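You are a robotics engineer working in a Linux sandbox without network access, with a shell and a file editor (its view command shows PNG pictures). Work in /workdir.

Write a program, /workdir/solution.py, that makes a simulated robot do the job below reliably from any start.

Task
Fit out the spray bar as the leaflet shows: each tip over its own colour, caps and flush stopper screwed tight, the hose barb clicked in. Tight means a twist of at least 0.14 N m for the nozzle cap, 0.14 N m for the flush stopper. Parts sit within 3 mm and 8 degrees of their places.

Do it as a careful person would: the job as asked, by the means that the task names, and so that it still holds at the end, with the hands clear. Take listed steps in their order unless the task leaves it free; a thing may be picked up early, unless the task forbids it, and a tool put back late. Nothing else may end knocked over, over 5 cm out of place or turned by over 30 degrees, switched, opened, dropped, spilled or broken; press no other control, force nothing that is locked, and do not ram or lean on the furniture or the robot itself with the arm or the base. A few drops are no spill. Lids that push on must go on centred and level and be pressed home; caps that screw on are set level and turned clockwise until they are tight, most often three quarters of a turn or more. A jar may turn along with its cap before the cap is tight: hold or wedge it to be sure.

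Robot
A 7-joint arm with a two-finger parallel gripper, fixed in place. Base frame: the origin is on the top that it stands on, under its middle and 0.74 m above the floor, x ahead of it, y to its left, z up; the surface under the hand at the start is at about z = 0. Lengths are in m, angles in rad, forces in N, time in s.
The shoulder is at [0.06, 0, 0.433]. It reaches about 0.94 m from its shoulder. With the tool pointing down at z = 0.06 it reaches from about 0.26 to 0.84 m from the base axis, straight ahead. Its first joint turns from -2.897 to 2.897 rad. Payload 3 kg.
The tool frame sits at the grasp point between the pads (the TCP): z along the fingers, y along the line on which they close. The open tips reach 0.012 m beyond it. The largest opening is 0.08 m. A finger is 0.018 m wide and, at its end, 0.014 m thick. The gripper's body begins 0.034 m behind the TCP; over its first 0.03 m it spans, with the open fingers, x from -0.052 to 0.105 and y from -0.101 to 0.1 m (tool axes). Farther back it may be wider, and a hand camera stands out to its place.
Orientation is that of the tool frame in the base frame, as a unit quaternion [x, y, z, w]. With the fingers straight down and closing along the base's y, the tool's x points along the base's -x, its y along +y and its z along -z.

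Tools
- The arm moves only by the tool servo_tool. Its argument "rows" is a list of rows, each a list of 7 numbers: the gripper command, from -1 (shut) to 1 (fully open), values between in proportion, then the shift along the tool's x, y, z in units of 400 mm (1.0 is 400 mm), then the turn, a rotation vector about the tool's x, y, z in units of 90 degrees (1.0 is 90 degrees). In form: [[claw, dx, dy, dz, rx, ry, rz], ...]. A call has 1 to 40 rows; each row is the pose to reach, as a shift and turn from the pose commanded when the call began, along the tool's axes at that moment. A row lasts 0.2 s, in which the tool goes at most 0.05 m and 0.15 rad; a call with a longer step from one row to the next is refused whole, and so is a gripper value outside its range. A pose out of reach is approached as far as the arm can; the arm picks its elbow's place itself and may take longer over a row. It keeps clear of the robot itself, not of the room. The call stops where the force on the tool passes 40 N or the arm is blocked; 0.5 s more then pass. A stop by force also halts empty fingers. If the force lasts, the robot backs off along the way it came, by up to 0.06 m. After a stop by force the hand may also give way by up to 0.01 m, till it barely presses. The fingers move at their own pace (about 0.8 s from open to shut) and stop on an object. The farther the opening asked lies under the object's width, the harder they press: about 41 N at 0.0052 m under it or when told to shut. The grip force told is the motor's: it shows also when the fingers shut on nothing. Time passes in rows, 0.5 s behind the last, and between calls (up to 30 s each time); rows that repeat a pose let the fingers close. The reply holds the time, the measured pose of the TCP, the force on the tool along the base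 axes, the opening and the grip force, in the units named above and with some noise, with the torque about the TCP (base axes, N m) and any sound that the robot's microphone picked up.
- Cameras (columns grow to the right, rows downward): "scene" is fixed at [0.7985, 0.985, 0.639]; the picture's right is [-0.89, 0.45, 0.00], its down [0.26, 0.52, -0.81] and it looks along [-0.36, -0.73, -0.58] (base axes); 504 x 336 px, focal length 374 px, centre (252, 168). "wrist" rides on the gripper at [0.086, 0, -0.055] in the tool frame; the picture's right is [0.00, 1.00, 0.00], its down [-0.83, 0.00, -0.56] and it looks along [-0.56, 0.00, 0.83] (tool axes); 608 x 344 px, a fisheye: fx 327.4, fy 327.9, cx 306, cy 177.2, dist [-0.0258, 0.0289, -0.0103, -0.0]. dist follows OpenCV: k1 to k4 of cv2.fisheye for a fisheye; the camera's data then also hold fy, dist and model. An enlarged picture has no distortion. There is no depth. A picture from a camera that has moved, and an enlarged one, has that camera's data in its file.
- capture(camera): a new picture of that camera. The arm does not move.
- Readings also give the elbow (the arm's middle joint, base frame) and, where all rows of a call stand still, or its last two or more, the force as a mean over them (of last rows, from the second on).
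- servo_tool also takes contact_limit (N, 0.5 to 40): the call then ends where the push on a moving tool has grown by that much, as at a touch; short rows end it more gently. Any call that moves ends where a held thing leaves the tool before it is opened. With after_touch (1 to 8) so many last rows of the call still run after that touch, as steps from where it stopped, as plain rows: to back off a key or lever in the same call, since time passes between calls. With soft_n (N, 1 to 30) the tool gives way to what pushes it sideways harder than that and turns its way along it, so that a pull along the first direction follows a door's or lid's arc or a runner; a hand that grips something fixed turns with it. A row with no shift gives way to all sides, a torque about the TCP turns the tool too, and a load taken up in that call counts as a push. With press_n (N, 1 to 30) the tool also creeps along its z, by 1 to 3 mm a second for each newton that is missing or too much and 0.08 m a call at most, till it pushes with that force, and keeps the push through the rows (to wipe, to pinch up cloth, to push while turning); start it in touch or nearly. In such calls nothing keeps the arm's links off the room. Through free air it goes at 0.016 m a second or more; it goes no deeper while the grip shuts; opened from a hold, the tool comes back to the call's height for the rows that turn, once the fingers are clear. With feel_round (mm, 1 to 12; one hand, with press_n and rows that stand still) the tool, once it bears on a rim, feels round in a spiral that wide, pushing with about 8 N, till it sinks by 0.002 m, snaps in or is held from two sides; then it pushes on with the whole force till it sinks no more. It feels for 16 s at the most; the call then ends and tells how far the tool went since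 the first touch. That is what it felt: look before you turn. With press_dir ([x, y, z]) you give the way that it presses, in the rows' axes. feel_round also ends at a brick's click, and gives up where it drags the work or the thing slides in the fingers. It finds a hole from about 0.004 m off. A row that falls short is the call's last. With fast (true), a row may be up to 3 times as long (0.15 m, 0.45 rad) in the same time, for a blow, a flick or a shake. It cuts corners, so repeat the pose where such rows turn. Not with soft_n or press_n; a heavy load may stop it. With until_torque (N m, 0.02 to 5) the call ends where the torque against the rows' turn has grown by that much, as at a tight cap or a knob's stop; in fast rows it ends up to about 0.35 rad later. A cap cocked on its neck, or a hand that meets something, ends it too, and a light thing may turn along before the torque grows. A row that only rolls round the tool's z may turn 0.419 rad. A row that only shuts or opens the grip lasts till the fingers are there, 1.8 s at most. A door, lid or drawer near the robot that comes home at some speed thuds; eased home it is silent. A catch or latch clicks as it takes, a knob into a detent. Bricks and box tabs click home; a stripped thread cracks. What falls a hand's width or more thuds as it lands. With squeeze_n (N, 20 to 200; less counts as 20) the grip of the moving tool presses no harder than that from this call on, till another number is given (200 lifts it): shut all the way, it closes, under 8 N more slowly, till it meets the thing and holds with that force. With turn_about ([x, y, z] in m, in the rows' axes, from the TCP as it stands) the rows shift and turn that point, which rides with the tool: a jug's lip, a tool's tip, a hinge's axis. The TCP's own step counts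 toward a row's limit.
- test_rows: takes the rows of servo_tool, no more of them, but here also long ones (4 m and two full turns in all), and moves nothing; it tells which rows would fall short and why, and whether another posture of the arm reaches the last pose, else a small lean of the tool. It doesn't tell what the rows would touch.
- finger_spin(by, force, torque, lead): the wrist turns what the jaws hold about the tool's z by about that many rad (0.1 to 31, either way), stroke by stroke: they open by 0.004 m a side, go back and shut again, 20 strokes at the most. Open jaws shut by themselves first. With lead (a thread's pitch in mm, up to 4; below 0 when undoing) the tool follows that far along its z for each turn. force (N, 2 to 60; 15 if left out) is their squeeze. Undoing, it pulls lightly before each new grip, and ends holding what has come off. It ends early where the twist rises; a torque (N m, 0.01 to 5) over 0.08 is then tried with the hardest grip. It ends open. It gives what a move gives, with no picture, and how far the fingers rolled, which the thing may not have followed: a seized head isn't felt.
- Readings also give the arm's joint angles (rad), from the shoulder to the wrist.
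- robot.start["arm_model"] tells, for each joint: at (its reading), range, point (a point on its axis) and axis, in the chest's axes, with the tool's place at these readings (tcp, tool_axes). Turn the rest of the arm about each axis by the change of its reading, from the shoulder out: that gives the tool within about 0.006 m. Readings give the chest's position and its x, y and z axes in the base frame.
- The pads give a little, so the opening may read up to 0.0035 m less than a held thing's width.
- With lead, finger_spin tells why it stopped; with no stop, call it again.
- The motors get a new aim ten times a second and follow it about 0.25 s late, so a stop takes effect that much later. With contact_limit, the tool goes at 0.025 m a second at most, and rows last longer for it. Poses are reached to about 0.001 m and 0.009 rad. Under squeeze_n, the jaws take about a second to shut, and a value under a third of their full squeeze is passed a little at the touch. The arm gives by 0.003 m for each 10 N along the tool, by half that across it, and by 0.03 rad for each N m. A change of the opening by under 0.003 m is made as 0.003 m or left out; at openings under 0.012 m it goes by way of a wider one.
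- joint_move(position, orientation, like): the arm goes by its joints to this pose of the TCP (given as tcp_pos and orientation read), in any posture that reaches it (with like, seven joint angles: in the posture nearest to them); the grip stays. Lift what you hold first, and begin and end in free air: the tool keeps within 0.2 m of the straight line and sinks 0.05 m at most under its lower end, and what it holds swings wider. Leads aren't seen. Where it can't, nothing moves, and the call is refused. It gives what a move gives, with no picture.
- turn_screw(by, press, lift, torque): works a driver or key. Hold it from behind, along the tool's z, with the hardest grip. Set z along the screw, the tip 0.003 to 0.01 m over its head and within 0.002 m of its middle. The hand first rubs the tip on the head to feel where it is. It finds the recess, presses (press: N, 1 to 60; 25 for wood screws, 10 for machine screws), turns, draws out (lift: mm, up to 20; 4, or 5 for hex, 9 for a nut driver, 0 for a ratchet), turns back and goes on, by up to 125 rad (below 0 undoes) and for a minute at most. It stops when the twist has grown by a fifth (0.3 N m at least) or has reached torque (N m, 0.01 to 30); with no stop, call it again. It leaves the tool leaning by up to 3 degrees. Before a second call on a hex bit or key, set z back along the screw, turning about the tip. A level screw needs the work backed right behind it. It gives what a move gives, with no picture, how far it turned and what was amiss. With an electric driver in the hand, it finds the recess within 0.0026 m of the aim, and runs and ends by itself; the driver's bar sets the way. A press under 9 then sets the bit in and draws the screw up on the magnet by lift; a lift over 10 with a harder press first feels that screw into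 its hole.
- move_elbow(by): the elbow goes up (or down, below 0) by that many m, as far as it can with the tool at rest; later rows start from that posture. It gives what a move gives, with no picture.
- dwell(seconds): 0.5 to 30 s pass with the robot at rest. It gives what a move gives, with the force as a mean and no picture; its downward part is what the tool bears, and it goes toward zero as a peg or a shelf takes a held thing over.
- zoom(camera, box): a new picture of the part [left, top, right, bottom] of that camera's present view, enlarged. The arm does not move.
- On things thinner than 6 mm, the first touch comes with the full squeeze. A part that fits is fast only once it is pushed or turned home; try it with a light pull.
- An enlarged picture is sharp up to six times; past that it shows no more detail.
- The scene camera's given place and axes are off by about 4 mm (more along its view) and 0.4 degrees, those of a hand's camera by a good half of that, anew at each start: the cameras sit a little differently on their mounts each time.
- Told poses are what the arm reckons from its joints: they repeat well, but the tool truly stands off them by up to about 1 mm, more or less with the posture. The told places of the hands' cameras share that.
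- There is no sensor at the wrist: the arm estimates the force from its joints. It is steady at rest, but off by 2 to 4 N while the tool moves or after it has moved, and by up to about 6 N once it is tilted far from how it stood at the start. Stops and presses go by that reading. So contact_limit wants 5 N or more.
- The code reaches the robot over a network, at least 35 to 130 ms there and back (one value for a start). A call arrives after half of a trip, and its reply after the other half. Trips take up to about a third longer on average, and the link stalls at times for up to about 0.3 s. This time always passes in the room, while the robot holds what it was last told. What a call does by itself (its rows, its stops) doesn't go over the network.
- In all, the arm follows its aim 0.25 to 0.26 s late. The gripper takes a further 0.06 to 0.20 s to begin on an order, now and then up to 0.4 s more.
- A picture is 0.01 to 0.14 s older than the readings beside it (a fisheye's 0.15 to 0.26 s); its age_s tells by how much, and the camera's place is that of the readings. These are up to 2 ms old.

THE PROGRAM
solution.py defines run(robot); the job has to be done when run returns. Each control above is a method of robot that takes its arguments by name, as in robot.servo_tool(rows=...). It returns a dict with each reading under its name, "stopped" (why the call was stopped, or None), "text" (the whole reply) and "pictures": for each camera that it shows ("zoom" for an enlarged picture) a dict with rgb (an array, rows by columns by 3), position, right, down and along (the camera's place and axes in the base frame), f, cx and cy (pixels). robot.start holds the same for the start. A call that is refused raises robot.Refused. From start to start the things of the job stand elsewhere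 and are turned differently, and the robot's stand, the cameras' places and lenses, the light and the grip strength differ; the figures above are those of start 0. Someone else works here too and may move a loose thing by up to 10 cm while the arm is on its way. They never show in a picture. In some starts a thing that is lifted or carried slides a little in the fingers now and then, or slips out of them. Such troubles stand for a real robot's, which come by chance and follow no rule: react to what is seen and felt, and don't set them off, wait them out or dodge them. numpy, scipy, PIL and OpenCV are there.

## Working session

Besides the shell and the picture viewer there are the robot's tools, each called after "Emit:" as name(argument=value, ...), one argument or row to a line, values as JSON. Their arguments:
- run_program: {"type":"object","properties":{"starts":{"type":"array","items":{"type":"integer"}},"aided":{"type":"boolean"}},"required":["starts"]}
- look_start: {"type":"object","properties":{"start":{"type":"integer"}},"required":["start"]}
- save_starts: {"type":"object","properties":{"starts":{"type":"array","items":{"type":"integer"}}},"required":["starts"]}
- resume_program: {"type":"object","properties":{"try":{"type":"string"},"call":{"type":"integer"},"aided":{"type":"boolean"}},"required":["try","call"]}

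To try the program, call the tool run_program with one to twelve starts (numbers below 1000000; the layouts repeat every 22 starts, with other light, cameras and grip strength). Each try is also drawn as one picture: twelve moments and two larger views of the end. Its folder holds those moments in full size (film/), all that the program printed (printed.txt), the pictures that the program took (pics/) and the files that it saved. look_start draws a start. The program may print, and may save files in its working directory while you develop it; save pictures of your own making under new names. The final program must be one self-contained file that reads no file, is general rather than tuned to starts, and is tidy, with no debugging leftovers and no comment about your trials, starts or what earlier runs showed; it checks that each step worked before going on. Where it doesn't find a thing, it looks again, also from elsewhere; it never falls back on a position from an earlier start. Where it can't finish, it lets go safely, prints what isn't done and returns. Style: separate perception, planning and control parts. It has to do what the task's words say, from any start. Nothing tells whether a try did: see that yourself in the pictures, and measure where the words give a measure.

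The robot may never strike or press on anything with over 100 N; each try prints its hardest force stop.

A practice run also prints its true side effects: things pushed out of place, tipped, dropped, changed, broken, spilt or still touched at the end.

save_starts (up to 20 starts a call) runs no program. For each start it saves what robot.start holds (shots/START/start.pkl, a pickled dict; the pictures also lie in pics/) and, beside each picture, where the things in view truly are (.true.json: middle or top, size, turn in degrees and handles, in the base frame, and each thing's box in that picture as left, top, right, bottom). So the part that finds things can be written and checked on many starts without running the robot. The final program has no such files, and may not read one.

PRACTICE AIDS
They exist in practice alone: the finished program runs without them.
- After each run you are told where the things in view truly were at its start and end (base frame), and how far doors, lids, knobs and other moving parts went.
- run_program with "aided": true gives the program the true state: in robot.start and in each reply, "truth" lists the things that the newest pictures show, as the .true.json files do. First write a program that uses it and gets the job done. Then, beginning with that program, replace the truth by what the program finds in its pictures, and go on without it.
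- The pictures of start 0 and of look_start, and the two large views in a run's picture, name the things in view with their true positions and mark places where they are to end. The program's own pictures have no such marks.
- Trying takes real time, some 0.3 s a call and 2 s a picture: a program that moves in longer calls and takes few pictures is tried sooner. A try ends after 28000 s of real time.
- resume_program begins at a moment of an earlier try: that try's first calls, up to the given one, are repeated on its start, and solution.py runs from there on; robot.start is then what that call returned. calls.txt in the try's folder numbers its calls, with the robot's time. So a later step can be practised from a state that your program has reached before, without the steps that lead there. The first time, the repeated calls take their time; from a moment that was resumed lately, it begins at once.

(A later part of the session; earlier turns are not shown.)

```bash
cd /workdir && cat src/a_head.py src/b_shapes.py
```

```text
"""Fit out the spray bar: strainers, seals, tips, caps, hose barb, flush stopper.

The file has four parts: shapes (what the parts and the hand look like), perception
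(finding things in pictures), planning (postures, grasps and free paths) and control
(moving the arm and doing the steps of the leaflet).
"""
import collections
import contextlib
import itertools
import time
from dataclasses import dataclass
from functools import cached_property

import cv2
import numpy as np
from scipy import ndimage
from scipy.optimize import least_squares
from scipy.sparse.csgraph import dijkstra
from scipy.spatial import ConvexHull, cKDTree
from scipy.spatial.transform import Rotation

MM = 0.001
UP = np.array([0.0, 0.0, 1.0])


def unit(v):
    v = np.asarray(v, float)
    return v / np.maximum(np.linalg.norm(v, axis=-1, keepdims=True), 1e-12)


def turn(rotvec):
    return Rotation.from_rotvec(rotvec).as_matrix()


def rotvec_of(matrix):
    return Rotation.from_matrix(matrix).as_rotvec()


def wrap(angle):
    return (angle + np.pi) % (2 * np.pi) - np.pi


def heading(v):
    return float(np.arctan2(v[1], v[0]))


def flat(angle):
    return np.array([np.cos(angle), np.sin(angle), 0.0])


def angle_between(a, b):
    return float(np.arccos(np.clip(unit(a) @ unit(b), -1, 1)))


@dataclass(frozen=True, eq=False)
class Pose:
    """A rigid frame: place p and axes R (as columns)."""
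    p: np.ndarray
    R: np.ndarray

    def __matmul__(self, other):
        return Pose(self.p + self.R @ other.p, self.R @ other.R)

    def inverse(self):
        return Pose(-self.R.T @ self.p, self.R.T)

    def apply(self, points):
        return np.asarray(points, float) @ self.R.T + self.p

    def local(self, points):
        return (np.asarray(points, float) - self.p) @ self.R

    def shifted(self, shift):
        return Pose(self.p + np.asarray(shift, float), self.R)

    def turned(self, rotvec, about=None):
        about = self.p if about is None else about
        spin = turn(rotvec)
        return Pose(about + spin @ (self.p - about), spin @ self.R)

    def towards(self, other, share):
        spin = turn(share * rotvec_of(other.R @ self.R.T))
        return Pose(self.p + share * (other.p - self.p), spin @ self.R)

    def gap_to(self, other):
        return (float(np.linalg.norm(other.p - self.p)),
                float(np.linalg.norm(rotvec_of(other.R @ self.R.T))))

    @property
    def axis(self):
        return self.R[:, 2]


def line(start, goal, pace):
    """Poses that lead straight to the goal in steps of at most pace."""
    distance, angle = start.gap_to(goal)
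    count = int(max(distance / pace, angle / 0.12)) + 1
    return [start.towards(goal, k / count) for k in range(1, count + 1)]


def tool_axes(yaw, pitch=0.0):
    """Fingers down. yaw leads from the camera to the fingers; pitch > 0 lowers the camera."""
    return turn(yaw * UP) @ turn([0.0, -pitch, 0.0]) @ np.diag([-1.0, 1.0, -1.0])


def tool_pose(reading):
    return Pose(np.array(reading["tcp_pos"]), Rotation.from_quat(reading["orientation"]).as_matrix())


# ---------------------------------------------------------------------------- shapes

class Piece:
    """A convex lump of one colour; corners are given in mm."""

    def __init__(self, corners, paint):
        hull = ConvexHull(np.asarray(corners, float) * MM)
        self.points = hull.points[hull.vertices]
        self.planes = np.unique(np.round(hull.equations, 6), axis=0)
        self.paint = paint

    def entry(self, origin, rays):
        """How far along each ray the piece begins; infinite where the ray misses it."""
        slope = rays @ self.planes[:, :3].T
        far = -(origin @ self.planes[:, :3].T + self.planes[:, 3]) / np.where(slope == 0, 1e-12, slope)
        enter = np.where(slope < 0, far, 0).max(-1)
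        leave = np.where(slope >= 0, far, np.inf).min(-1)
        return np.where(enter < leave, enter, np.inf)


def skin(piece, step):
    """Points all over a piece's surface, about a step apart."""
    dots = [piece.points]
    for triangle in piece.points[ConvexHull(piece.points).simplices]:
        n = int(np.ceil(2 * np.linalg.norm(triangle - np.roll(triangle, 1, 0), axis=1).max() / step))
        dots.append(np.array([(i, j, n - i - j) for i in range(n + 1) for j in range(n + 1 - i)]) @ triangle / n)
    dots = np.vstack(dots)
    tree, wanted = cKDTree(dots), np.ones(len(dots), bool)
    for k, dot in enumerate(dots):
        if wanted[k]:
            near = np.array(tree.query_ball_point(dot, 0.8 * step))
            wanted[near[(near > k) & (near >= len(piece.points))]] = False
    return dots[wanted]


def ring(radius, height, count=40):
    angle = np.arange(count) * 2 * np.pi / count
    return np.stack([radius * np.cos(angle), radius * np.sin(angle), np.full(count, height)], 1)


def lathe(paint, *profile):
    return Piece(np.vstack([ring(radius, height) for radius, height in profile]), paint)


def corners(x, y, z):
    return np.array([[a, b, c] for a in x for b in y for c in z], float)


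def slab(paint, x, y, z, rounding):
    inner = corners(*[(low + rounding, high - rounding) for low, high in (x, y, z)])
    ball = rounding * unit([p for p in corners(*[(-1, 0, 1)] * 3) if p.any()])
    return Piece((inner[:, None] + ball).reshape(-1, 3), paint)


@dataclass(frozen=True)
class Hold:
    """Where the pads may take a part to fit it (mm, along its axis from its lower end)."""
    span: tuple              # the stretch that the pads touch
    width: float
    lowest: float            # the fingers stay above this place
    across: tuple = None     # the line on which the pads close and its leeway (degrees); None: any


@dataclass(frozen=True, eq=False)
class Kind:
    """A sort of part. Its frame lies in its lower end, with z along its axis."""
    name: str
    paint: str
    pieces: tuple
    rests: tuple             # tilt and spin (degrees) in which it lies still
    holds: tuple
    heights: tuple           # of its lower end over the table (mm): where the port begins to guide it, set on, home
    winged: bool = False

    @cached_property
    def points(self):
        return np.vstack([piece.points for piece in self.pieces])

    @cached_property
    def skin(self):
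        return np.vstack([skin(piece, 1.5 * MM) for piece in self.pieces])

    @cached_property
    def centre(self):
        return UP * self.points[:, 2].max() / 2

    @cached_property
    def size(self):
        return float(np.linalg.norm(self.points - self.centre, axis=1).max())

    def rest_axes(self, rest):
        tilt, spin = np.radians(rest)
        return turn([tilt, 0, 0]) @ turn(spin * UP)

    def resting(self, place, R):
        """The pose with these axes whose middle is over the place and whose lowest point is level with it."""
        middle = R @ self.centre
        return Pose(np.asarray(place) - [middle[0], middle[1], (self.points @ R[2]).min()], R)


def tip_kind(paint):
    return Kind(f"{paint} tip", paint,
                (lathe(paint, (8.5, 0), (8.5, 2.2)), lathe(paint, (6.2, 2.2), (6.2, 13.8), (5.1, 15)),
                 lathe(None, (3.2, 14.9), (3.2, 15.1))),
                ((0, 0), (101, 0), (180, 0)), (Hold((7, 13.8), 12.4, lowest=5.5),), (85, 82, 82))


STRAINER = Kind("strainer", "blue",
                (lathe("blue", (3.9, 0), (5.6, 1.7), (5.6, 3.2)), lathe(None, (5.75, 3.2), (5.75, 22.2)),
                 lathe("blue", (8.45, 22.2), (8.45, 25.1)), lathe("blue", (4, 25.1), (4, 32), (3.2, 33)),
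                 lathe(None, (2.8, 32.9), (2.8, 33.1))),
                ((0, 0), (82, 0)), (Hold((26, 32), 8, lowest=26.4), Hold((22.2, 25.1), 17, lowest=20)), (70, 54, 54))
SEAL = Kind("seal", "black",
            (lathe("black", (8.5, 0), (8.5, 2.9)),),
            ((0, 0), (90, 0), (55, 0), (28, 0)), (Hold((0, 2.9), 17, lowest=-1.9),), (85.8, 79, 79))
TIPS = {paint: tip_kind(paint) for paint in ("yellow", "purple", "green", "orange")}
CAP = Kind("cap", "red",
           (lathe("red", (14.9, 0), (14.9, 19.2), (14.1, 20)), slab("red", (-21.8, 21.8), (-2.5, 2.5), (3, 19), 1.2)),
           ((0, 0), (180, 0), (90, 37), (90, 0), (90, -37)),
           (Hold((7, 19), 30, lowest=6, across=(90, 40)), Hold((7, 18), 43.6, lowest=6, across=(0, 16))),
           (74.5, 72, 68), winged=True)
BARB = Kind("hose barb", "white",
            (lathe("white", (4, 0), (5, 1), (5, 14)), lathe("white", (8.5, 13.8), (9, 14.3), (9, 23.2), (8.1, 24)),
             lathe("white", (4.3, 24), (4.3, 29)),
             *(lathe("white", (5.4, z), (4.25, z + 17 / 3)) for z in 29 + 17 / 3 * np.arange(3))),
            ((90, 0), (0, 0)), (Hold((14.5, 23), 18, lowest=9), Hold((29, 41), 10.5, lowest=25)), (58.5, 49, 48))
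STOPPER = Kind("flush stopper", "brass",
               (lathe("brass", (5, 0), (5.85, 0.9), (5.85, 9)), lathe("brass", (10, 9), (10, 13)),
                slab("brass", (-15, 15), (-3, 3), (13, 28), 2)),
               ((114, 0), (0, 0)), (Hold((15, 26), 30, lowest=8, across=(0, 0)),), (61, 59, 53), winged=True)
KINDS = (STRAINER, SEAL, *TIPS.values(), CAP, BARB, STOPPER)

# How the upright hand takes a part to drive it home (mm): the TCP's height over its lower end, and the opening.
UPRIGHT_HOLDS = {CAP: (18, 56), STOPPER: (27, 44), BARB: (38, 26)}
PITCH = 2 * MM


@dataclass(eq=False)
class Thing:
    kind: Kind
    pose: Pose
    match: float = 1.0       # how well the pictures bore it out, from 0 to 1

    @property
    def middle(self):
        return self.pose.apply(self.kind.centre)

    @property
    def floor(self):
        return float(self.pose.apply(self.kind.points)[:, 2].min())

    @property
    def standing(self):
        return self.pose.axis[2] > 0.9

    @property
    def perched(self):
        """Whether it sits on a peg or a port, with free air round its lower end."""
        return self.floor > 0.009

    @property
    def solids(self):
        return [(piece, self.pose) for piece in self.kind.pieces]


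@dataclass(frozen=True)
class Port:
    """An opening on top of the bar (mm): its place along the bar, its rim's height, its bore."""
    name: str
    along: float
    top: float
    bore: float


NOZZLES = (Port("first nozzle", -90, 76, 6), Port("middle nozzle", 0, 76, 6), Port("third nozzle", 90, 76, 6))
FLUSH, INLET = Port("FLUSH", -168, 62, 6.1), Port("IN", 168, 62, 5)
PORTS = (FLUSH, *NOZZLES, INLET)
CHAMFER = 0.6
KNOB = np.array([0, 31.5, 32.5]) * MM


def rod(axis, middle, radius, ends):
    """A round lump that lies along one of the frame's axes."""
    points = np.vstack([ring(radius * 1.02, end, 12) @ turn(np.pi / 12 * UP) for end in ends])
    return Piece(np.roll(points, axis + 1, axis=1) + middle, None)


def block(x, y, z):
    return Piece(corners(x, y, z), None)


# The bar's frame lies on the table under the middle nozzle, x towards IN, y towards the knobs.
BAR = ([rod(0, (0, 0, 32.5), 11, (-195, 195))]
       + [rod(0, (0, 0, 32.5), 12.5, ends) for ends in ((-203, -190), (190, 203))]
       + [block((p.along - 14, p.along + 14), (-16, 16), (16.5, 52)) for p in NOZZLES]
       + [block((p.along - 13, p.along + 13), (-15.5, 15.5), (17.5, 49)) for p in (FLUSH, INLET)]
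       + [rod(2, (p.along, 0, 0), 11.5, (48, p.top)) for p in PORTS]
       + [rod(1, (p.along, 0, 32.5), radius, ends) for p in NOZZLES
          for radius, ends in ((7.5, (15, 26)), (12.5, (25, 38)))]
       + [block((x - 9, x + 9), (-17.5, 17.5), (0, 49)) for x in (-130, 130)]
       + [block((x - 9, x + 9), (-36, 36), (0, 6)) for x in (-130, 130)])

PLATE = 5 * MM
SHOULDER = 15.2 * MM         # of the pegs that the seals lie on


@dataclass(frozen=True)
class Rack:
    """A plate with pegs and sockets, screwed to the table square to the bar (mm, in the bar's axes)."""
    place: tuple
    size: tuple
    studs: tuple             # x, y, radius and height of each, from the plate's middle

    @cached_property
    def pieces(self):
        """The plate is drawn a little low, since the fingers may go right down to it."""
        return (block(*((-side / 2, side / 2) for side in self.size), (0, PLATE / MM - 1.3)),
                *(rod(2, (x, y, 0), radius, (PLATE / MM, top)) for x, y, radius, top in self.studs))


RACKS = (Rack((320, -10), (140, 110),
              tuple((x, *stud) for x in (-50, 0, 50) for stud in ((31, 5.5, 15), (31, 3.6, 20), (-30, 9.1, 16)))),
         Rack((-334.5, -49.5), (175, 49),
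              tuple((x, 0, *stud) for x in (-67.5, -22.5, 22.5, 67.5) for stud in ((5.8, 11), (3.6, 16)))),
         Rack((0, -115), (102, 46), ((-26, 0, 9.2, 13), (26, 0, 8.4, 19))))

# The leaflet's frame lies under the middle of its lower edge, y towards the reader.
LEAFLET_WIDTH, LEAFLET_SLOPE = 0.42, np.array([0, -0.187, 0.265])
LEAFLET = Piece(np.vstack([corners((-212, 212), (2, -195), (0,)), corners((-212, 212), (-185, -195), (267,))]), None)

# What stands behind the leaflet is not looked at, so the arm stays out of there. In the bar's frame.
BEYOND = (block((-900, 900), (-900, -360), (0, 200)), block((-900, 900), (-900, -560), (0, 1200)))

# One finger in the tool's axes, from its pad's face outwards.
FINGER = Piece(np.vstack([corners((-9.2, 9.2), (0, 14), (12.5, -5)),
                          corners((-10.5, 10.5), (3, 26.5), (-24, -40))]), None)
# Three straight edges of a finger's dark pad, by their ends: at the tip, on the outside and at the rear.
PAD_EDGES = np.array([[(7.08, 2.5, 11.11), (7.08, 7, 11.11)],
                      [(8.75, 9.45, 6), (8.75, 9.45, -3.5)],
                      [(-8.92, 6, -5.22), (-8.92, 1.5, -5.22)]]) * MM
HAND = (block((-20, 20), (-102, 101), (-60, -34)), block((-31, 31), (-102, 101), (-108, -60)),
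        block((-52, -29), (-17, 17), (-81, -45)),
        Piece([(x, y, z) for x, z in ((96, -47), (109, -67), (72, -63), (85, -83), (30, -86), (30, -98))
               for y in (-13, 13)], None))


def fingers(tool, gap):
    return [(FINGER, tool @ Pose(R @ [0, gap / 2, 0], R)) for R in (np.eye(3), np.diag([-1.0, -1.0, 1.0]))]


# The robot's stand in the base frame, and the berth that the hand has to give its body.
STAND = [(piece, Pose(np.zeros(3), np.eye(3))) for piece in (
    block((-200, 157), (-137, 227), (64, 107)), rod(2, (0, 0, 0), 125, (0, 240)),
    rod(2, (60, 0, 0), 70, (240, 500)), rod(2, (-150, 170, 0), 40, (100, 1200)))]
BERTH = (rod(2, (60, 0, 0), 98, (100, 500)), Pose(np.zeros(3), np.eye(3)))
```

```bash
cd /workdir && cat src/c_see.py
```

```text
# ---------------------------------------------------------------------------- perception

# Colours are judged against the table's: hue (degrees, from red over yellow) and its leeway.
HUES = {"red": (15, 27), "orange": (55, 13), "brass": (80, 13), "yellow": (80, 13),
        "green": (180, 35), "blue": (243, 24), "purple": (292, 22)}


def soft(x):
    return np.clip(0.5 + 0.5 * x, 0, 1)


def tones(rgb):
    """Redness, yellowness and lightness of each pixel, as logarithms."""
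    r, g, b = cv2.split(np.log(cv2.GaussianBlur(rgb.astype(np.float32), (0, 0), 0.8) + 12))
    return cv2.merge([r - g, (r + g) / 2 - b, (r + g + b) / 3])


def sample(image, pixels):
    """The image's values at the pixels; zero outside it."""
    grid = np.asarray(pixels, np.float32).reshape(-1, 2)
    rows = np.resize(grid, (len(grid) // 1000 + 1, 1000, 2)) if len(grid) else np.zeros((1, 1, 2), np.float32)
    values = cv2.remap(image, rows, None, cv2.INTER_LINEAR)
    return values.reshape(-1, *image.shape[2:])[:len(grid)].reshape(*np.shape(pixels)[:-1], *image.shape[2:])


class Eye:
    """The hand's camera: where it sits on the tool, and how it sees the table's colour."""

    def __init__(self, start):
        picture = start["pictures"]["wrist"]
        axes = Rotation.from_matrix(np.array([picture[k] for k in ("right", "down", "along")]).T).as_matrix()
        self.told = tool_pose(start).inverse() @ Pose(np.array(picture["position"]), axes)
        self.mount = self.told
        self.f, self.centre = picture["f"], np.array([picture["cx"], picture["cy"]])
        self.frame = np.array(picture["rgb"].shape[1::-1])
        self.table = np.array([0.07, 0.22, 4.9], np.float32)

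    def learn_table(self, views):
        """Of the colours that fill much of the pictures, the table's is the yellowest."""
        values = np.vstack([tones(view.rgb)[::4, ::4].reshape(-1, 3) for view in views])
        values = values[values[:, 2] > 3.9]
        tries = values[::len(values) // 400 + 1]
        alike = np.linalg.norm(values[None, :, :2] - tries[:, None, :2], axis=2) < 0.035
        shares = alike.mean(axis=1)
        chosen = alike[np.argmax(np.where(shares >= min(0.06, shares.max()), tries[:, 1], -np.inf))]
        for _ in range(4):
            self.table = np.median(values[chosen], axis=0)
            chosen = np.linalg.norm(values[:, :2] - self.table[:2], axis=1) < 0.045

    def box(self, tool, target, half):
        """The part of the picture that shows the target and what lies within half of it."""
        way = (tool @ self.mount).local(target)
        middle = self.centre + self.f * angle_between(way, UP) * unit(way[:2])
        size = np.clip(self.f * np.arctan(half / np.linalg.norm(way)), 40, self.frame[1] / 2)
        middle = np.clip(middle, size, self.frame - size)
        return [float(v) for v in (*(middle - size), *(middle + size))]


class View:
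    """An enlarged picture from the hand, with the tool's pose and opening when it was taken."""

    def __init__(self, picture, tool, gap, eye):
        self.rgb, self.f = np.asarray(picture["rgb"]), picture["f"]
        self.centre = np.array([picture["cx"], picture["cy"]])
        self.frame = np.array(self.rgb.shape[1::-1])
        self.tool, self.gap, self.eye = tool, gap, eye
        self._evidence = {}

    @property
    def camera(self):
        return self.tool @ self.eye.mount

    def project(self, points):
        local = self.camera.local(points)
        return local[..., :2] / np.maximum(local[..., 2:], 0.01) * self.f + self.centre

    def rays(self, pixels):
        way = (np.asarray(pixels, float) - self.centre) / self.f
        return unit(np.concatenate([way, np.ones_like(way[..., :1])], -1) @ self.camera.R.T)

    def on_level(self, pixels, height):
        rays, origin = self.rays(pixels), self.camera.p
        return origin + rays * (height - origin[2]) / np.minimum(rays[..., 2:], -0.05)

    def scale(self, point):
        """Pixels for each metre at that point."""
        return self.f / max(self.camera.local(point)[2], 0.02)

    def holds(self, pixels, margin=0):
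        return np.all((pixels >= margin) & (pixels < self.frame - 1 - margin), axis=-1)

    @property
    def fingers(self):
        return fingers(self.tool, self.gap)

    def cover(self, solids, grow=0):
        """The pixels that the solids take up, grown by so many pixels."""
        mask = np.zeros(self.rgb.shape[:2], np.uint8)
        for piece, pose in solids:
            points = pose.apply(piece.points)
            depth = self.camera.local(points)[:, 2] - 0.02
            front, back = points[depth > 0], points[depth <= 0]
            share = depth[depth > 0, None] / (depth[depth > 0, None] - depth[depth <= 0])
            cuts = front[:, None] + share[..., None] * (back - front[:, None])
            if len(front):
                pixels = self.project(np.vstack([front, cuts.reshape(-1, 3)]))
                cv2.fillConvexPoly(mask, cv2.convexHull(np.round(pixels).astype(np.int32)), 1)
        return cv2.dilate(mask, np.ones((2 * int(grow) + 1,) * 2, np.uint8)) > 0

    @cached_property
    def tone(self):
        return tones(self.rgb) - self.eye.table

    @cached_property
    def backdrop(self):
        """The lightness of what lies round each pixel, within some 4 cm."""
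        width = int(np.clip(9 * self.frame[0] / (0.07 * self.scale(self.on_level(self.frame / 2, 0))), 12, 150))
        small = cv2.resize(self.tone[..., 2], (width, width), interpolation=cv2.INTER_AREA)
        return cv2.resize(ndimage.percentile_filter(small, 60, size=9, mode="reflect"), tuple(self.frame))

    def evidence(self, paint):
        """How much each pixel looks like that paint, from 0 to 1."""
        if paint not in self._evidence:
            self._evidence[paint] = self._judge(paint).astype(np.float32)
        return self._evidence[paint]

    def _judge(self, paint):
        red, yellow, light = cv2.split(self.tone)
        if paint in HUES:
            hue, leeway = np.radians(HUES[paint])
            off = np.abs(wrap(np.arctan2(yellow + 0.1, red + 0.04) - hue))
            return soft((np.hypot(red + 0.04, yellow + 0.1) - 0.38) / 0.1) * soft((leeway - off) / 0.08)
        if paint == "table":
            off = np.hypot(red, yellow - 0.05 * np.minimum(light, 0))
            return soft((0.075 - off) / 0.03) * soft((light + 1.1) / 0.1)
        if paint == "paper":
            return soft((0.05 - np.hypot(red + 0.04, yellow + 0.14)) / 0.02) * soft((light + 0.4) / 0.1)
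        grey = soft((0.12 - np.hypot(red + 0.07, (yellow + 0.18) / 2)) / 0.03)
        if paint == "white":
            lift = light - self.backdrop
            return grey * soft((-0.085 - yellow) / 0.03) * soft((yellow + 0.205) / 0.04 + lift / 0.2)
        if paint == "black":
            return grey * soft((self.backdrop - light - 0.45) / 0.15)
        return grey * soft((-0.65 - light) / 0.15)


def outline(view, thing, others):
    """Points on the part of a thing's outline that shows, with their pixels and outward normals."""
    step, origin = 0.7 * MM * view.scale(thing.middle), view.camera.p
    found = []
    for piece in (p for p in thing.kind.pieces if p.paint):
        points = thing.pose.apply(piece.points)
        pixels = view.project(points)
        order = cv2.convexHull(pixels.astype(np.float32), returnPoints=False)[:, 0]
        order = np.append(order, order[0])
        sides = np.diff(pixels[order], axis=0)
        run = np.append(0, np.cumsum(np.linalg.norm(sides, axis=1)))
        at = np.arange(step / 2, run[-1], max(step, 1.5))
        along = unit(sides[np.searchsorted(run, at) - 1])
        points = np.stack([np.interp(at, run, c) for c in points[order].T], 1)
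        found.append((points, np.stack([along[:, 1], -along[:, 0]], 1), np.full(len(at), id(piece))))
    points, normals, owner = (np.concatenate(column) for column in zip(*found))
    pixels, depth = view.project(points), np.linalg.norm(points - origin, axis=1)
    outside, inside = view.rays(pixels + 0.4 * step * normals), view.rays(pixels - 0.4 * step * normals)
    shown = view.holds(pixels, 6)
    for piece, pose in thing.solids + list(others):
        entry = piece.entry(pose.local(origin), outside @ pose.R)
        limit = np.inf if piece.paint == thing.kind.paint else depth
        shown &= (entry >= limit) | (owner == id(piece))
    for piece, pose in view.fingers:
        for rays in (outside, inside):
            shown &= np.isinf(piece.entry(pose.local(origin), rays @ pose.R))
    return points[shown], pixels[shown], normals[shown]


def find_edges(view, paint, pixels, normals, reach):
    """How far outward of each pixel the paint ends, within reach, and how clear that edge is."""
    width = 3
    steps = np.arange(-int(reach) - 2 * width, int(reach) + 2 * width + 1)
    lines = pixels[:, None] + steps[:, None] * normals[:, None]
    tone = sample(view.tone, lines)
    profile = -tone[..., 2] / 0.6 if paint in ("black", "bore") else sample(view.evidence(paint), lines)
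    drop = ndimage.correlate1d(profile, np.r_[np.ones(width), 0, -np.ones(width)] / width, axis=1)
    drop = np.where(view.holds(lines, width + 1), drop, 0)[:, 2 * width:-2 * width]
    near = np.exp(-0.5 * (steps[2 * width:-2 * width] / max(reach, 1)) ** 2)
    rows, best = np.arange(len(pixels)), np.argmax(drop * near, axis=1)
    colour = sample(view.rgb.astype(np.float32), lines)
    change = np.linalg.norm(ndimage.gaussian_filter1d(colour, 0.8, axis=1, order=1), axis=2)
    window = best[:, None] + 2 * width + np.arange(-width, width + 1)
    peak = window[rows, np.argmax(change[rows[:, None], window] * np.hanning(2 * width + 7)[3:-3], axis=1)]
    a, b, c = (change[rows, peak + k] for k in (-1, 0, 1))
    shift = np.clip(0.5 * (a - c) / np.minimum(a - 2 * b + c, -1e-6), -0.5, 0.5)
    return steps[peak] + shift, soft((drop[rows, best] - 0.3) / 0.15)


def edge_terms(view, thing, others, span):
    """For each outline point: how it follows the thing's motion, how far off its edge is, and how clear."""
    points, pixels, normals = outline(view, thing, others)
    if len(points) < 12:
        return np.zeros((1, 7)), np.zeros(1), np.zeros(1), np.ones(1)
    scale = view.scale(thing.middle)
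    offsets, clear = find_edges(view, thing.kind.paint, pixels, normals, max(span * scale, 2))
    local = view.camera.local(points)
    slope = np.column_stack([normals, -np.sum(normals * local[:, :2], 1) / local[:, 2]]) @ view.camera.R.T
    J = np.column_stack([slope, np.cross(points - thing.middle, slope), np.ones(len(points))])
    return J, offsets * local[:, 2] / view.f, clear, np.full(len(points), 1 / scale)


def fit(views, thing, spread, axes=np.eye(3), others=(), reach=3 * MM):
    """Moves a thing till its outline lies on the pictures' edges.

    spread tells how far its middle (m) and its turn (rad) may be off, along and about the axes.
    """
    kind, pose, match = thing.kind, thing.pose, 0.0
    stiffness = np.diag(np.append(1 / np.square(spread), (0.06 * MM) ** -2))
    stiffness[:3, :3], stiffness[3:6, 3:6] = (axes @ s @ axes.T for s in (stiffness[:3, :3], stiffness[3:6, 3:6]))
    for span in np.geomspace(reach, 0.4 * MM, 7):
        now = Thing(kind, pose)
        terms = [edge_terms(view, now, others, span) for view in views]
        J, offsets, clear, pixel = (np.concatenate(column) for column in zip(*terms))
        drift = np.concatenate([now.middle - thing.middle, rotvec_of(pose.R @ thing.pose.R.T), [0]])
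        move, tolerance = np.zeros(7), np.maximum(max(span / 3, 0.25 * MM), 0.8 * pixel)
        for _ in range(5):
            weight = clear / (1 + ((offsets - J @ move) / tolerance) ** 2) ** 2 / tolerance ** 2
            move = np.linalg.solve(J.T @ (J * weight[:, None]) + stiffness,
                                   J.T @ (weight * offsets) - stiffness @ drift)
        pose = pose.turned(move[3:6], now.middle).shifted(move[:3])
        match = float(np.mean(clear * (np.abs(offsets - J @ move) < np.maximum(0.4 * MM, 1.2 * pixel))))
    return Thing(kind, pose, match)


def search(view, kind, poses, reach, hidden=None):
    """The one of the poses that, slid level by up to reach, covers the kind's paint best."""
    middle = poses[0].apply(kind.centre)
    zoom = min(1.0, 1.6 / MM / view.scale(middle))
    half, slide = (int(np.ceil(zoom * view.scale(middle) * 1.2 * d)) for d in (kind.size + 3 * MM, reach))
    corner = zoom * view.project(middle) - half
    warp = np.column_stack([zoom * np.eye(2), slide - corner])
    evidence = view.evidence(kind.paint)
    if kind is SEAL:
        evidence = np.maximum(evidence, small_holes(evidence > 0.5, (6 * MM * view.scale(middle)) ** 2 * np.pi))
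    seen = ~view.cover(view.fingers) if hidden is None else ~(hidden | view.cover(view.fingers))
    vote = cv2.warpAffine(cv2.GaussianBlur((2 * evidence - 1) * seen, (0, 0), 0.4 / zoom),
                          warp, (2 * (half + slide) + 1,) * 2)
    best = (-np.inf,)
    for pose in poses:
        mask = np.zeros((2 * half + 1,) * 2, np.uint8)
        for piece in sorted(kind.pieces, key=lambda p: -np.linalg.norm(pose.apply(p.points.mean(0)) - view.camera.p)):
            pixels = zoom * view.project(pose.apply(piece.points)) - corner
            cv2.fillConvexPoly(mask, cv2.convexHull(np.round(16 * pixels).astype(np.int32)),
                               int(bool(piece.paint)), shift=4)
        _, score, _, at = cv2.minMaxLoc(cv2.matchTemplate(vote, mask.astype(np.float32), cv2.TM_CCORR))
        best = max(best, (score, pose, mask, at), key=lambda b: b[0])
    _, pose, mask, (u, v) = best
    patch = vote[v:v + 2 * half + 1, u:u + 2 * half + 1]
    near = cv2.dilate(mask, np.ones((2 * int(3 * MM * zoom * view.scale(middle)) + 1,) * 2, np.uint8)) > 0
    both, inside = np.sum((patch > 0) & (mask > 0)), mask > 0
    either = (both + np.sum((patch < 0) & inside) + np.sum((patch > 0) & near & ~inside)
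              + 0.3 * np.sum((patch == 0) & inside))
    old = pose.apply(kind.centre)
    new = view.on_level(view.project(old) + (np.array([u, v]) - slide) / zoom, old[2])
    return Thing(kind, pose.shifted(new - old), both / max(either, 1))


def small_holes(mask, area):
    _, labels, stats, _ = cv2.connectedComponentsWithStats((~mask).astype(np.uint8), connectivity=4)
    return ((stats[:, cv2.CC_STAT_AREA] < area)[labels] & ~mask).astype(np.float32)


def resting_poses(kind, rest, place):
    sweep = 360 if rest[0] % 180 else 180 if kind.winged else 1
    return [kind.resting(place, turn(yaw * UP) @ kind.rest_axes(rest)) for yaw in np.radians(np.arange(0, sweep, 12))]
```

```bash
cd /workdir && cat src/d_find.py
```

```text
@dataclass(eq=False)
class Bar:
    pose: Pose
    paints: dict             # each nozzle's knob colour

    def mouth(self, port, depth=0.0):
        """The point on a port's axis, so many mm under its rim."""
        return self.pose.apply(np.array([port.along, 0, port.top - depth]) * MM)

    @property
    def solids(self):
        return [(piece, self.pose) for piece in BAR]

    @property
    def level(self):
        return self.pose.p[2]


def from_above(views, points, image_of, hiding=()):
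    """The mean of what the views show at the points, and whether any of them shows it."""
    total, count = 0.0, 0.0
    for view in views:
        seen = (~view.cover(view.fingers + list(hiding), 3)).astype(np.float32)
        pixels = view.project(points)
        total, count = total + sample(image_of(view) * seen, pixels), count + sample(seen, pixels)
    return (total / np.maximum(count, 0.5)).astype(np.float32), count > 0.5


def level_grid(middle, half, cell):
    ticks = np.arange(-round(half / cell), round(half / cell) + 1) * cell
    return middle + np.stack([*np.meshgrid(ticks, ticks), np.zeros((len(ticks),) * 2)], -1)


def find_bar(views):
    """Finds the long dark body with three coloured knobs on one side, to about a centimetre."""
    cell, paints = 4 * MM, [paint for paint in HUES if paint in TIPS]
    grid, local = level_grid(np.array([0, 0, 0.04]), 1.1, cell), level_grid(np.zeros(3), 0.24, cell)
    dark, _ = from_above(views, grid, lambda v: v.evidence("dark"))
    colour, _ = from_above(views, grid, lambda v: np.max([v.evidence(paint) for paint in paints], axis=0))
    best = (0.0, None)
    for angle in np.radians(np.arange(0, 360, 2)):
        x, y, _ = np.moveaxis(local @ turn(angle * UP), -1, 0)
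        body = (np.abs(x) < 0.2) & (np.abs(y) < 0.012)
        beside = ((np.abs(x) < 0.235) & (np.abs(np.abs(y) - 0.03) < 0.01)
                  | (np.abs(np.abs(x) - 0.225) < 0.012) & (np.abs(y) < 0.02))
        knobs = np.any([np.hypot(x - p.along * MM, y - KNOB[1]) < 0.007 for p in NOZZLES], axis=0)
        score = (cv2.filter2D(dark, -1, body / body.sum() - beside / beside.sum())
                 + cv2.filter2D(colour, -1, 0.5 * knobs / knobs.sum()))
        _, top, _, (u, v) = cv2.minMaxLoc(score)
        if top > best[0]:
            best = (top, Pose(grid[v, u] * [1, 1, 0], turn(angle * UP)))
    return Bar(best[1], {}) if best[0] > 0.75 else None


def read_knob(views, bar, port):
    patch = level_grid(bar.pose.apply(KNOB + [port.along * MM, 0, 0.008]), 0.008, MM)
    shares = {paint: from_above(views, patch, lambda v: v.evidence(paint))[0].mean() for paint in TIPS}
    paint = max(shares, key=shares.get)
    return paint if shares[paint] > 0.25 else None


@dataclass(eq=False)
class Sighting:
    """A port's bore as seen from one posture of the arm: its middle in the camera's axes."""
    port: Port
    view: View
    posture: np.ndarray
    place: np.ndarray


def find_bore(view, bar, port, reach):
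    """The middle of an empty port's black disc (camera's axes), if that shows within reach of where it should be."""
    middle, circle = bar.mouth(port, CHAMFER), ring(port.bore * MM, 0, 72)
    grid = level_grid(middle, reach + 10 * MM, 0.25 * MM)
    radius = np.linalg.norm(level_grid(np.zeros(3), 9 * MM, 0.25 * MM), axis=-1) / MM - port.bore
    disc, rim = radius < 0, (radius > 0.3) & (radius < 2.5)
    light = np.minimum(sample(view.tone[..., 2], view.project(grid)), -0.9)
    _, contrast, _, (u, v) = cv2.minMaxLoc(cv2.filter2D(light, -1, rim / rim.sum() - disc / disc.sum()))
    middle, scale = grid[v, u], view.scale(middle)
    for span in (1.2 * MM, 0.6 * MM, 0.4 * MM):
        pixels = view.project(middle + circle)
        along = unit(np.roll(pixels, -1, 0) - np.roll(pixels, 1, 0))
        normals = along[:, ::-1] * [1, -1]
        normals *= np.sign(np.sum(normals * (pixels - pixels.mean(0))))
        offsets, clear = find_edges(view, "bore", pixels, normals, span * scale)
        J = np.column_stack([normals, np.sum(normals * (pixels - pixels.mean(0)), axis=1)]) * clear[:, None]
        move = least_squares(lambda m: J @ m - offsets * clear, np.zeros(3), loss="cauchy", f_scale=0.1 * MM * scale).x
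        distance = np.linalg.norm(middle - view.camera.p) / (1 + move[2])
        middle = view.camera.p + distance * view.rays(view.project(middle) + move[:2])
    agreed = np.mean((clear > 0.5) & (np.abs(J @ move - offsets * clear) < 0.25 * MM * scale))
    return view.camera.local(middle) if contrast > 0.2 and agreed > 0.5 else None


def find_pads(view):
    """The pads' edges that a view shows clearly.

    Each is given as a point on it (tool's frame) and the plane through it and the camera (camera's axes).
    """
    marks = []
    for side, edge in itertools.product((1, -1), PAD_EDGES):
        points = (np.linspace(*edge, 12) + [0, view.gap / 2, 0]) * [1, side, 1]
        pixels = view.project(view.tool.apply(points))
        normal = side * unit(pixels[-1] - pixels[0])[::-1] * [1, -1]
        scale = view.scale(view.tool.apply(points[5]))
        offsets, clear = find_edges(view, "black", pixels, np.tile(normal, (12, 1)), 1.5 * MM * scale)
        if view.holds(pixels, 12).all() and clear.mean() > 0.9 and offsets.std() < 0.15 * MM * scale:
            rays = view.rays(pixels[[0, -1]] + np.median(offsets) * normal) @ view.camera.R
            marks.append((points.mean(0), unit(np.cross(*rays))))
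    return marks


def calibrate(eye, kinematics, bar, sightings, marks):
    """Finds the camera's true seat on the hand, the errors of the joints' readings and the bar's place, all together.

    Returns these, and how far each sighting disagrees with them.
    """
    def unpack(x):
        pose = Pose(bar.pose.p * [1, 1, 0] + x[13:16], turn(x[16] * UP) @ bar.pose.R)
        return eye.told @ Pose(x[:3], turn(x[3:6])), x[6:13], Bar(pose, bar.paints)

    def misfit(x):
        mount, offsets, trial = unpack(x)
        errors = [x / spread, [mount.local(point) @ plane / (0.1 * MM) for point, plane in marks]]
        for s, error in zip(sightings, kinematics.errors([s.posture for s in sightings], offsets)):
            place = (error @ s.view.tool @ mount).local(trial.mouth(s.port, CHAMFER))
            errors.append((place[:2] / place[2] - s.place[:2] / s.place[2]) * place[2] / (0.15 * MM))
        return np.concatenate(errors)

    spread = np.array([2.5 * MM, 2.5 * MM, 4 * MM, 0.004, 0.004, 0.004,      # the camera's seat
                       0.001, 0.001, 0.001, 0.001, 0.002, 0.002, 0.002,      # the joints
                       0.05, 0.05, 0.3 * MM, 0.2])                           # the bar
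    solution = least_squares(misfit, np.zeros(len(spread)), x_scale=spread, loss="soft_l1", f_scale=2.5)
    offs = solution.fun[len(spread) + len(marks):].reshape(-1, 2) * 0.15 * MM
    return *unpack(solution.x), np.linalg.norm(offs, axis=1)


def find_leaflet(views, bar):
    """The leaflet stands on the table and faces the bar. Finds the pose that covers its paper best."""
    def probes(border):
        half, side = LEAFLET_WIDTH / 2, np.array([1.0, 0, 0])
        lower = np.linspace(-half + border, half - border, 16)[:, None] * side
        flank = np.linspace(0.1, 0.9, 8)[:, None] * LEAFLET_SLOPE
        inner = [lower + border * unit(LEAFLET_SLOPE)] + [flank + s * (half - border) * side for s in (-1, 1)]
        outer = [lower + [0, border, 0]] + [flank + s * (half + border) * side for s in (-1, 1)]
        return np.vstack(inner + outer), np.repeat([1.0, -1.0], 32)

    def best_of(places, angles, border):
        points, signs = probes(border)
        scores = np.zeros((len(angles), len(places)))
        for view in views:
            vote = (view.evidence("paper") - view.evidence("table")) * ~view.cover(view.fingers)
            vote = cv2.GaussianBlur(vote, (0, 0), 0.3 * border * view.scale(bar.pose.p))
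            for score, angle in zip(scores, angles):
                score += sample(vote, view.project(places[:, None] + points @ turn(angle * UP).T)) @ signs
        a, p = np.unravel_index(np.argmax(scores), scores.shape)
        return scores[a, p], places[p], angles[a]

    places = level_grid(bar.pose.p, 0.45, 0.02).reshape(-1, 3)
    facing = [(places[(bar.pose.p - places) @ flat(angle + np.pi / 2) > 0.05], [angle])
              for angle in np.radians(np.arange(0, 360, 8))]
    score, place, angle = max((best_of(*choice, 0.025) for choice in facing), key=lambda found: found[0])
    for step in (6 * MM, 2 * MM):
        places, angles = level_grid(place, 4 * step, step).reshape(-1, 3), angle + 3 * step * np.arange(-4, 5)
        score, place, angle = best_of(places, angles, 3 * MM + step)
    return Pose(place, turn(angle * UP)) if score > 20 else None


def find_rack(views, bar, rack):
    """The pose in which the rack's plate covers a grey patch on the table best, or None.

    If the pictures bear out its drawn place beside the bar, that is the more exact.
    """
    size, pose = np.array(rack.size) * MM / 2, Pose(bar.pose.p + PLATE * UP, bar.pose.R)
    for reach, cell, border in ((0.5, 3 * MM, 9 * MM), (0.11, 0.5 * MM, 2 * MM)):
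        grid = pose.apply(level_grid(np.zeros(3), reach, cell))
        vote, _ = from_above(views, grid, lambda view: 1 - 2 * soft((view.tone[..., 1] + 0.13) / 0.13),
                             STAND + bar.solids)
        beyond = (np.abs(level_grid(np.zeros(3), size.max() + border, cell)[..., :2]) - size).max(-1)
        weights = np.where(np.abs(beyond) < border, -np.clip(2 * beyond / cell, -1, 1), 0)
        scores = cv2.filter2D(vote, -1, weights / np.abs(weights).sum(), borderType=cv2.BORDER_CONSTANT)
        _, score, _, (u, v) = cv2.minMaxLoc(scores)
        if score < 0.2:
            return None
        pose = Pose(grid[v, u], pose.R)
    seen, drawn = pose.shifted(-PLATE * UP), Pose(bar.pose.apply(np.append(rack.place, 0) * MM), pose.R)
    return drawn if seen.gap_to(drawn)[0] < 4 * MM else seen


def fit_firmly(views, thing, firm, loose, **options):
    """Fits with the firm spread, unless the loose one explains the pictures clearly better."""
    first = fit(views, thing, firm, **options)
    second = fit(views, thing, loose, **options) if first.match < 0.9 else first
    return second if second.match > first.match + 0.08 else first


def crossing(views, points):
    """Where the views' lines of sight through the points meet, and by how much they miss each other."""
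    origins = np.array([view.camera.p for view in views])
    across = np.array([np.eye(3) - np.outer(ray, ray) for ray in unit(np.array(points) - origins)])
    point = np.linalg.solve(across.sum(0) + 1e-3 * np.eye(3),
                            np.einsum("nij,nj->i", across, origins) + 1e-3 * points[0])
    return point, np.linalg.norm(np.einsum("nij,nj->ni", across, point - origins), axis=1).max()


def looming(solids, level):
    """The solids that may hide a part at that level. It shows in front of lower ones, and of the racks."""
    return [(piece, pose) for piece, pose in solids
            if pose.apply(piece.points)[:, 2].max() > level + 2 * MM
            and not any(piece in rack.pieces for rack in RACKS)]


def identify(views, kind, place, others, reach, rests=None):
    """The likeliest way in which a part of the kind lies within reach of the place."""
    hidden = [view.cover(looming(others, place[2]), 0.8 * MM * view.scale(place)) for view in views]
    found = []
    for rest in rests or kind.rests:
        guesses = [search(view, kind, resting_poses(kind, rest, place), reach, mask)
                   for view, mask in zip(views, hidden)]
        guess = max(guesses, key=lambda thing: thing.match)
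        if guess.match > 0.3:
            middle, miss = crossing(views, [thing.middle for thing in guesses])
            if miss < 2.5 * MM and min(thing.match for thing in guesses) > 0.3:
                guess = Thing(kind, guess.pose.shifted(middle - guess.middle), guess.match)
            firm, loose = ((4 * MM, 4 * MM, 4 * MM, tilt, tilt, 0.2) for tilt in (0.005, 0.08))
            thing = fit_firmly(views, guess, firm, loose, others=others)
            usual = 1.0 if rest == kind.rests[0] else 0.92
            found.append(Thing(kind, thing.pose,
                               np.sqrt(thing.match * guess.match) * usual * marks_agree(views, thing)))
    return max(found, key=lambda thing: thing.match, default=None)


def marks_agree(views, thing):
    """A cap's outline is the same either way up; its closed end shows a small dark hole in a plain face."""
    if thing.kind is not CAP or abs(thing.pose.axis[2]) < 0.8:
        return 1.0
    height = 20 * MM if thing.pose.axis[2] > 0 else 0
    circles = [thing.pose.apply(ring(radius * MM, height)) for radius in (5, 9.5, 13.4)]
    hole, face, rim = (np.mean([np.median(sample(view.tone[..., 2], view.project(circle))) for view in views])
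                       for circle in circles)
    closed = face - hole > 0.15 and abs(face - rim) < 0.15
    return 1.0 if closed == (height > 0) else 0.7


def brass_or_yellow(patch):
    """The two share their hue; over a whole patch of tones, brass is the redder."""
    red, yellow, _ = np.median(patch, axis=0)
    return "brass" if red - 0.1 * yellow > 0.07 else "yellow"


def spot(view, kind, level, others, rests):
    """All parts of the kind that a view shows in one of these rests, clear of the known solids."""
    hidden = view.cover(looming(others, level) + view.fingers,
                        1.5 * MM * view.scale(view.on_level(view.frame / 2, level)) + 1)
    mask = (view.evidence(kind.paint) > 0.5) & ~hidden
    count, labels, stats, middles = cv2.connectedComponentsWithStats(mask.astype(np.uint8))
    things = []
    for label in sorted(range(1, count), key=lambda label: -stats[label, cv2.CC_STAT_AREA]):
        place = view.on_level(middles[label], level + min(kind.centre[2], 0.01)) * [1, 1, 0] + level * UP
        share = stats[label, cv2.CC_STAT_AREA] / (kind.size * view.scale(place)) ** 2
        if not 0.25 < share < 6:
            continue
        if kind.paint in ("brass", "yellow") and kind.paint != brass_or_yellow(view.tone[labels == label]):
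            continue
        thing = identify([view], kind, place, others, 0.8 * kind.size + 6 * MM, rests)
        if thing and thing.match > 0.4 and all(np.linalg.norm(thing.middle - t.middle) > kind.size for t in things):
            things.append(thing)
    return things


def visible_share(view, thing, others):
    """How much of a thing's outline the view can show."""
    return len(outline(view, thing, others)[0]) * 0.7 * MM / (4.5 * thing.kind.size)


def is_gone(view, thing, others):
    """Whether the view has a clear sight of a thing's place, and shows none of its paint there."""
    pixels = view.project(thing.pose.apply(thing.kind.points))
    if view.camera.local(thing.middle)[2] < 0.05 or not view.holds(pixels).all():
        return False
    painted = view.cover([(piece, pose) for piece, pose in thing.solids if piece.paint])
    shown = painted & ~view.cover(looming(others, thing.floor) + view.fingers, 2)
    return shown.sum() > 0.5 * painted.sum() and view.evidence(thing.kind.paint)[shown].mean() < 0.1


def paint_agrees(view, thing, others):
    """How well the pixels in a thing's paint agree with those where it should show among the others, within 2 mm."""
    cell = 0.3 * MM * view.scale(thing.middle)
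    pixels = view.project(thing.middle) + cell * np.stack(np.meshgrid(*[np.arange(-80, 81)] * 2), -1)
    rays, solids = view.rays(pixels[7:-7, 7:-7]).reshape(-1, 3), thing.solids + list(others) + view.fingers
    entries = np.array([piece.entry(pose.local(view.camera.p), rays @ pose.R) for piece, pose in solids])
    painted = np.array([piece.paint == thing.kind.paint for piece, _ in solids])
    expected = (painted[entries.argmin(0)] & np.isfinite(entries.min(0))).reshape(147, 147).astype(np.float32)
    seen = (sample(view.evidence(thing.kind.paint), pixels) > 0.5).astype(np.float32)
    both = cv2.matchTemplate(seen, expected, cv2.TM_CCORR).max()
    return both / max(expected.sum() + seen.sum() - both, 1)


def fit_in_hand(view, load):
    """Where a held part truly sits in the fingers, given where it was thought to; it may have slid or swung."""
    axes, thing = view.tool.R, Thing(load.kind, view.tool @ load.pose)
    if load.kind is SEAL:
        tight = (0.15 * MM, 0.3 * MM, 1.5 * MM, 0.04, 0.008, 0.03)
        loose = (0.3 * MM, 0.4 * MM, 2.5 * MM, 0.25, 0.1, 0.05)
    else:
        tight = (0.4 * MM, 0.3 * MM, 0.3 * MM, 0.02, 0.008, 0.03)
        loose = (1.5 * MM, 0.4 * MM, 1.5 * MM, 0.03, 0.1, 0.05)
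    best = firm = fit([view], thing, tight, axes, reach=2.5 * MM)
    swings, slides = (0, -0.2, 0.2, -0.45, 0.45), (0, -4 * MM, 4 * MM)
    for tries, (swing, x, z) in enumerate(itertools.product(swings, slides, slides)):
        if best.match > (0.72 if tries else 0.9):
            break
        start = thing.pose.turned(swing * axes[:, 1], view.tool.apply([0, 0, 0.006])).shifted(axes @ [x, 0, z])
        other = fit([view], Thing(load.kind, start), loose, axes, reach=2.5 * MM)
        clearly_better = other.match > max(best.match + 0.08, min(0.75, firm.match + 0.25))
        if clearly_better and other.match * len(outline(view, other, ())[0]) > 22:
            best = other
    return in_hand(best, view.tool) if best.match > 0.5 else load


def in_hand(thing, tool):
    return Thing(thing.kind, tool.inverse() @ thing.pose, thing.match)


def squared(load):
    """A part that lies nearly square to the pads is set quite square by them."""
    axis = load.pose.axis
    if abs(axis[1]) > 0.15:
        return load
    return Thing(load.kind, load.pose.turned(np.cross(axis, unit(axis * [1, 0, 1])), np.array([0, 0, 0.006])))


def seal_state(view, seal, site, port):
    """Whether the blue of the strainer shows the seal "flat" or "askew" on it, or "missing"; None if it is unclear."""
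    strainer, = site.on(port)
    body = [(piece, pose) for piece, pose in site.bar.solids
            if np.linalg.norm(pose.apply(piece.points.mean(0)) - seal.middle) < 0.06]
    hanging = [seal.pose.turned(0.5 * flat(angle), seal.middle).shifted(3.9 * MM * UP)
               for angle in np.radians(np.arange(0, 360, 45))]
    scores = {"flat": paint_agrees(view, strainer, body + seal.solids),
              "askew": max(paint_agrees(view, strainer, body + Thing(SEAL, pose).solids) for pose in hanging) - 0.05,
              "missing": paint_agrees(view, strainer, body) + 0.03}
    state = max(scores, key=scores.get)
    return state if scores[state] > 0.4 else None


def sits_right(view, thing, site):
    """The part as the view shows it, if it sits level where it should; else None."""
    spread, seen = (0.4 * MM, 0.4 * MM, 2 * MM, 0.03, 0.03, 0.15), Thing(thing.kind, thing.pose, 0.0)
    for spin in np.radians((0, 20, -20, 40, -40, 60, -60, 80, -80) if thing.kind.winged else (0,)):
        if seen.match < 0.8:
            other = fit([view], Thing(thing.kind, thing.pose.turned(spin * UP)), spread,
                        others=site.fixtures, reach=2.5 * MM)
            seen = max(seen, other, key=lambda found: found.match)
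    off, tilt = seen.pose.p - thing.pose.p, angle_between(seen.pose.axis, UP)
    if seen.match > 0.55 and np.hypot(*off[:2]) < 2 * MM and abs(off[2]) < 2 * MM and tilt < 0.1:
        return Thing(thing.kind, Pose(thing.pose.p, turn(heading(seen.pose.R[:, 0]) * UP)), seen.match)
    return None


REACH = 1.02                 # parts farther than this from the base axis are of no use


class Site:
    """What is known of the workplace so far."""

    def __init__(self):
        self.bar, self.leaflet, self.racks = None, None, {}
        self.loose, self.fitted = [], []
        self.unchecked = {}      # for a port, the part on top of it that isn't yet known to be home
        self.misses = []         # the tool's poses in grasps that failed

    @property
    def furniture(self):
        return STAND + self.bar.solids + [(piece, pose) for rack, pose in self.racks.items() for piece in rack.pieces]

    @property
    def fixtures(self):
        """The solids that stay where they are, and may hide a loose part."""
        leaflet = [(LEAFLET, self.leaflet)] if self.leaflet else []
        return self.furniture + leaflet + [solid for thing in self.fitted for solid in thing.solids]

    def on(self, port):
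        """The parts that are fitted on a port."""
        return [thing for thing in self.fitted if np.linalg.norm((thing.middle - self.bar.mouth(port))[:2]) < 0.01]

    def floors(self, thing):
        """The heights at which a part may rest where it is: the table's, and a rack's within its reach."""
        near = any(np.all(np.abs(pose.local(thing.middle)[:2]) < np.array(rack.size) * MM / 2 + thing.kind.size)
                   for rack, pose in self.racks.items())
        return self.bar.level + np.array([0] + [PLATE] * near + [SHOULDER] * (near and thing.kind is SEAL))

    def around(self, thing):
        """The solids near a thing, without its own."""
        near = [other for other in self.loose
                if other is not thing and np.linalg.norm(other.middle - thing.middle) < 0.1]
        return self.fixtures + [solid for other in near for solid in other.solids]

    def distrust(self):
        """Counts the parts that lie loosely on top of the nozzles as unchecked again."""
        for port in NOZZLES:
            parts = self.on(port)
            if parts and parts[-1].kind is not CAP and port not in self.unchecked:
                self.fitted.remove(self.unchecked.setdefault(port, parts[-1]))

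    def seat(self, kind, port, home=False):
        return Pose(self.bar.mouth(port, port.top - kind.heights[1 + home]), np.eye(3))

    def note(self, thing):
        """Adds a part, in place of those that were seen there before."""
        same = [other for other in self.loose
                if np.linalg.norm((other.middle - thing.middle)[:2]) < max(other.kind.size, thing.kind.size)]
        if all(other.kind is thing.kind or other.match < thing.match for other in same):
            self.loose = [other for other in self.loose if other not in same] + [thing]

    def take_in(self, view, missing=None):
        """Notes the parts that a view shows, and forgets those that it shows to be gone.

        Dark nooks look much like a seal on edge, so such a one is looked for only while a seal is missing.
        """
        self.loose = [thing for thing in self.loose if not is_gone(view, thing, self.around(thing))]
        for kind in KINDS:
            rests = kind.rests[:1] if kind is SEAL and kind is not missing else kind.rests
            for thing in spot(view, kind, self.bar.level + (0.01 if kind is SEAL else 0.002), self.fixtures, rests):
                if thing.match > (0.7 if kind is SEAL else 0.55) and np.hypot(*thing.middle[:2]) < REACH:
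                    self.note(thing)

    def forget(self, thing):
        self.loose = [other for other in self.loose if other is not thing]
```

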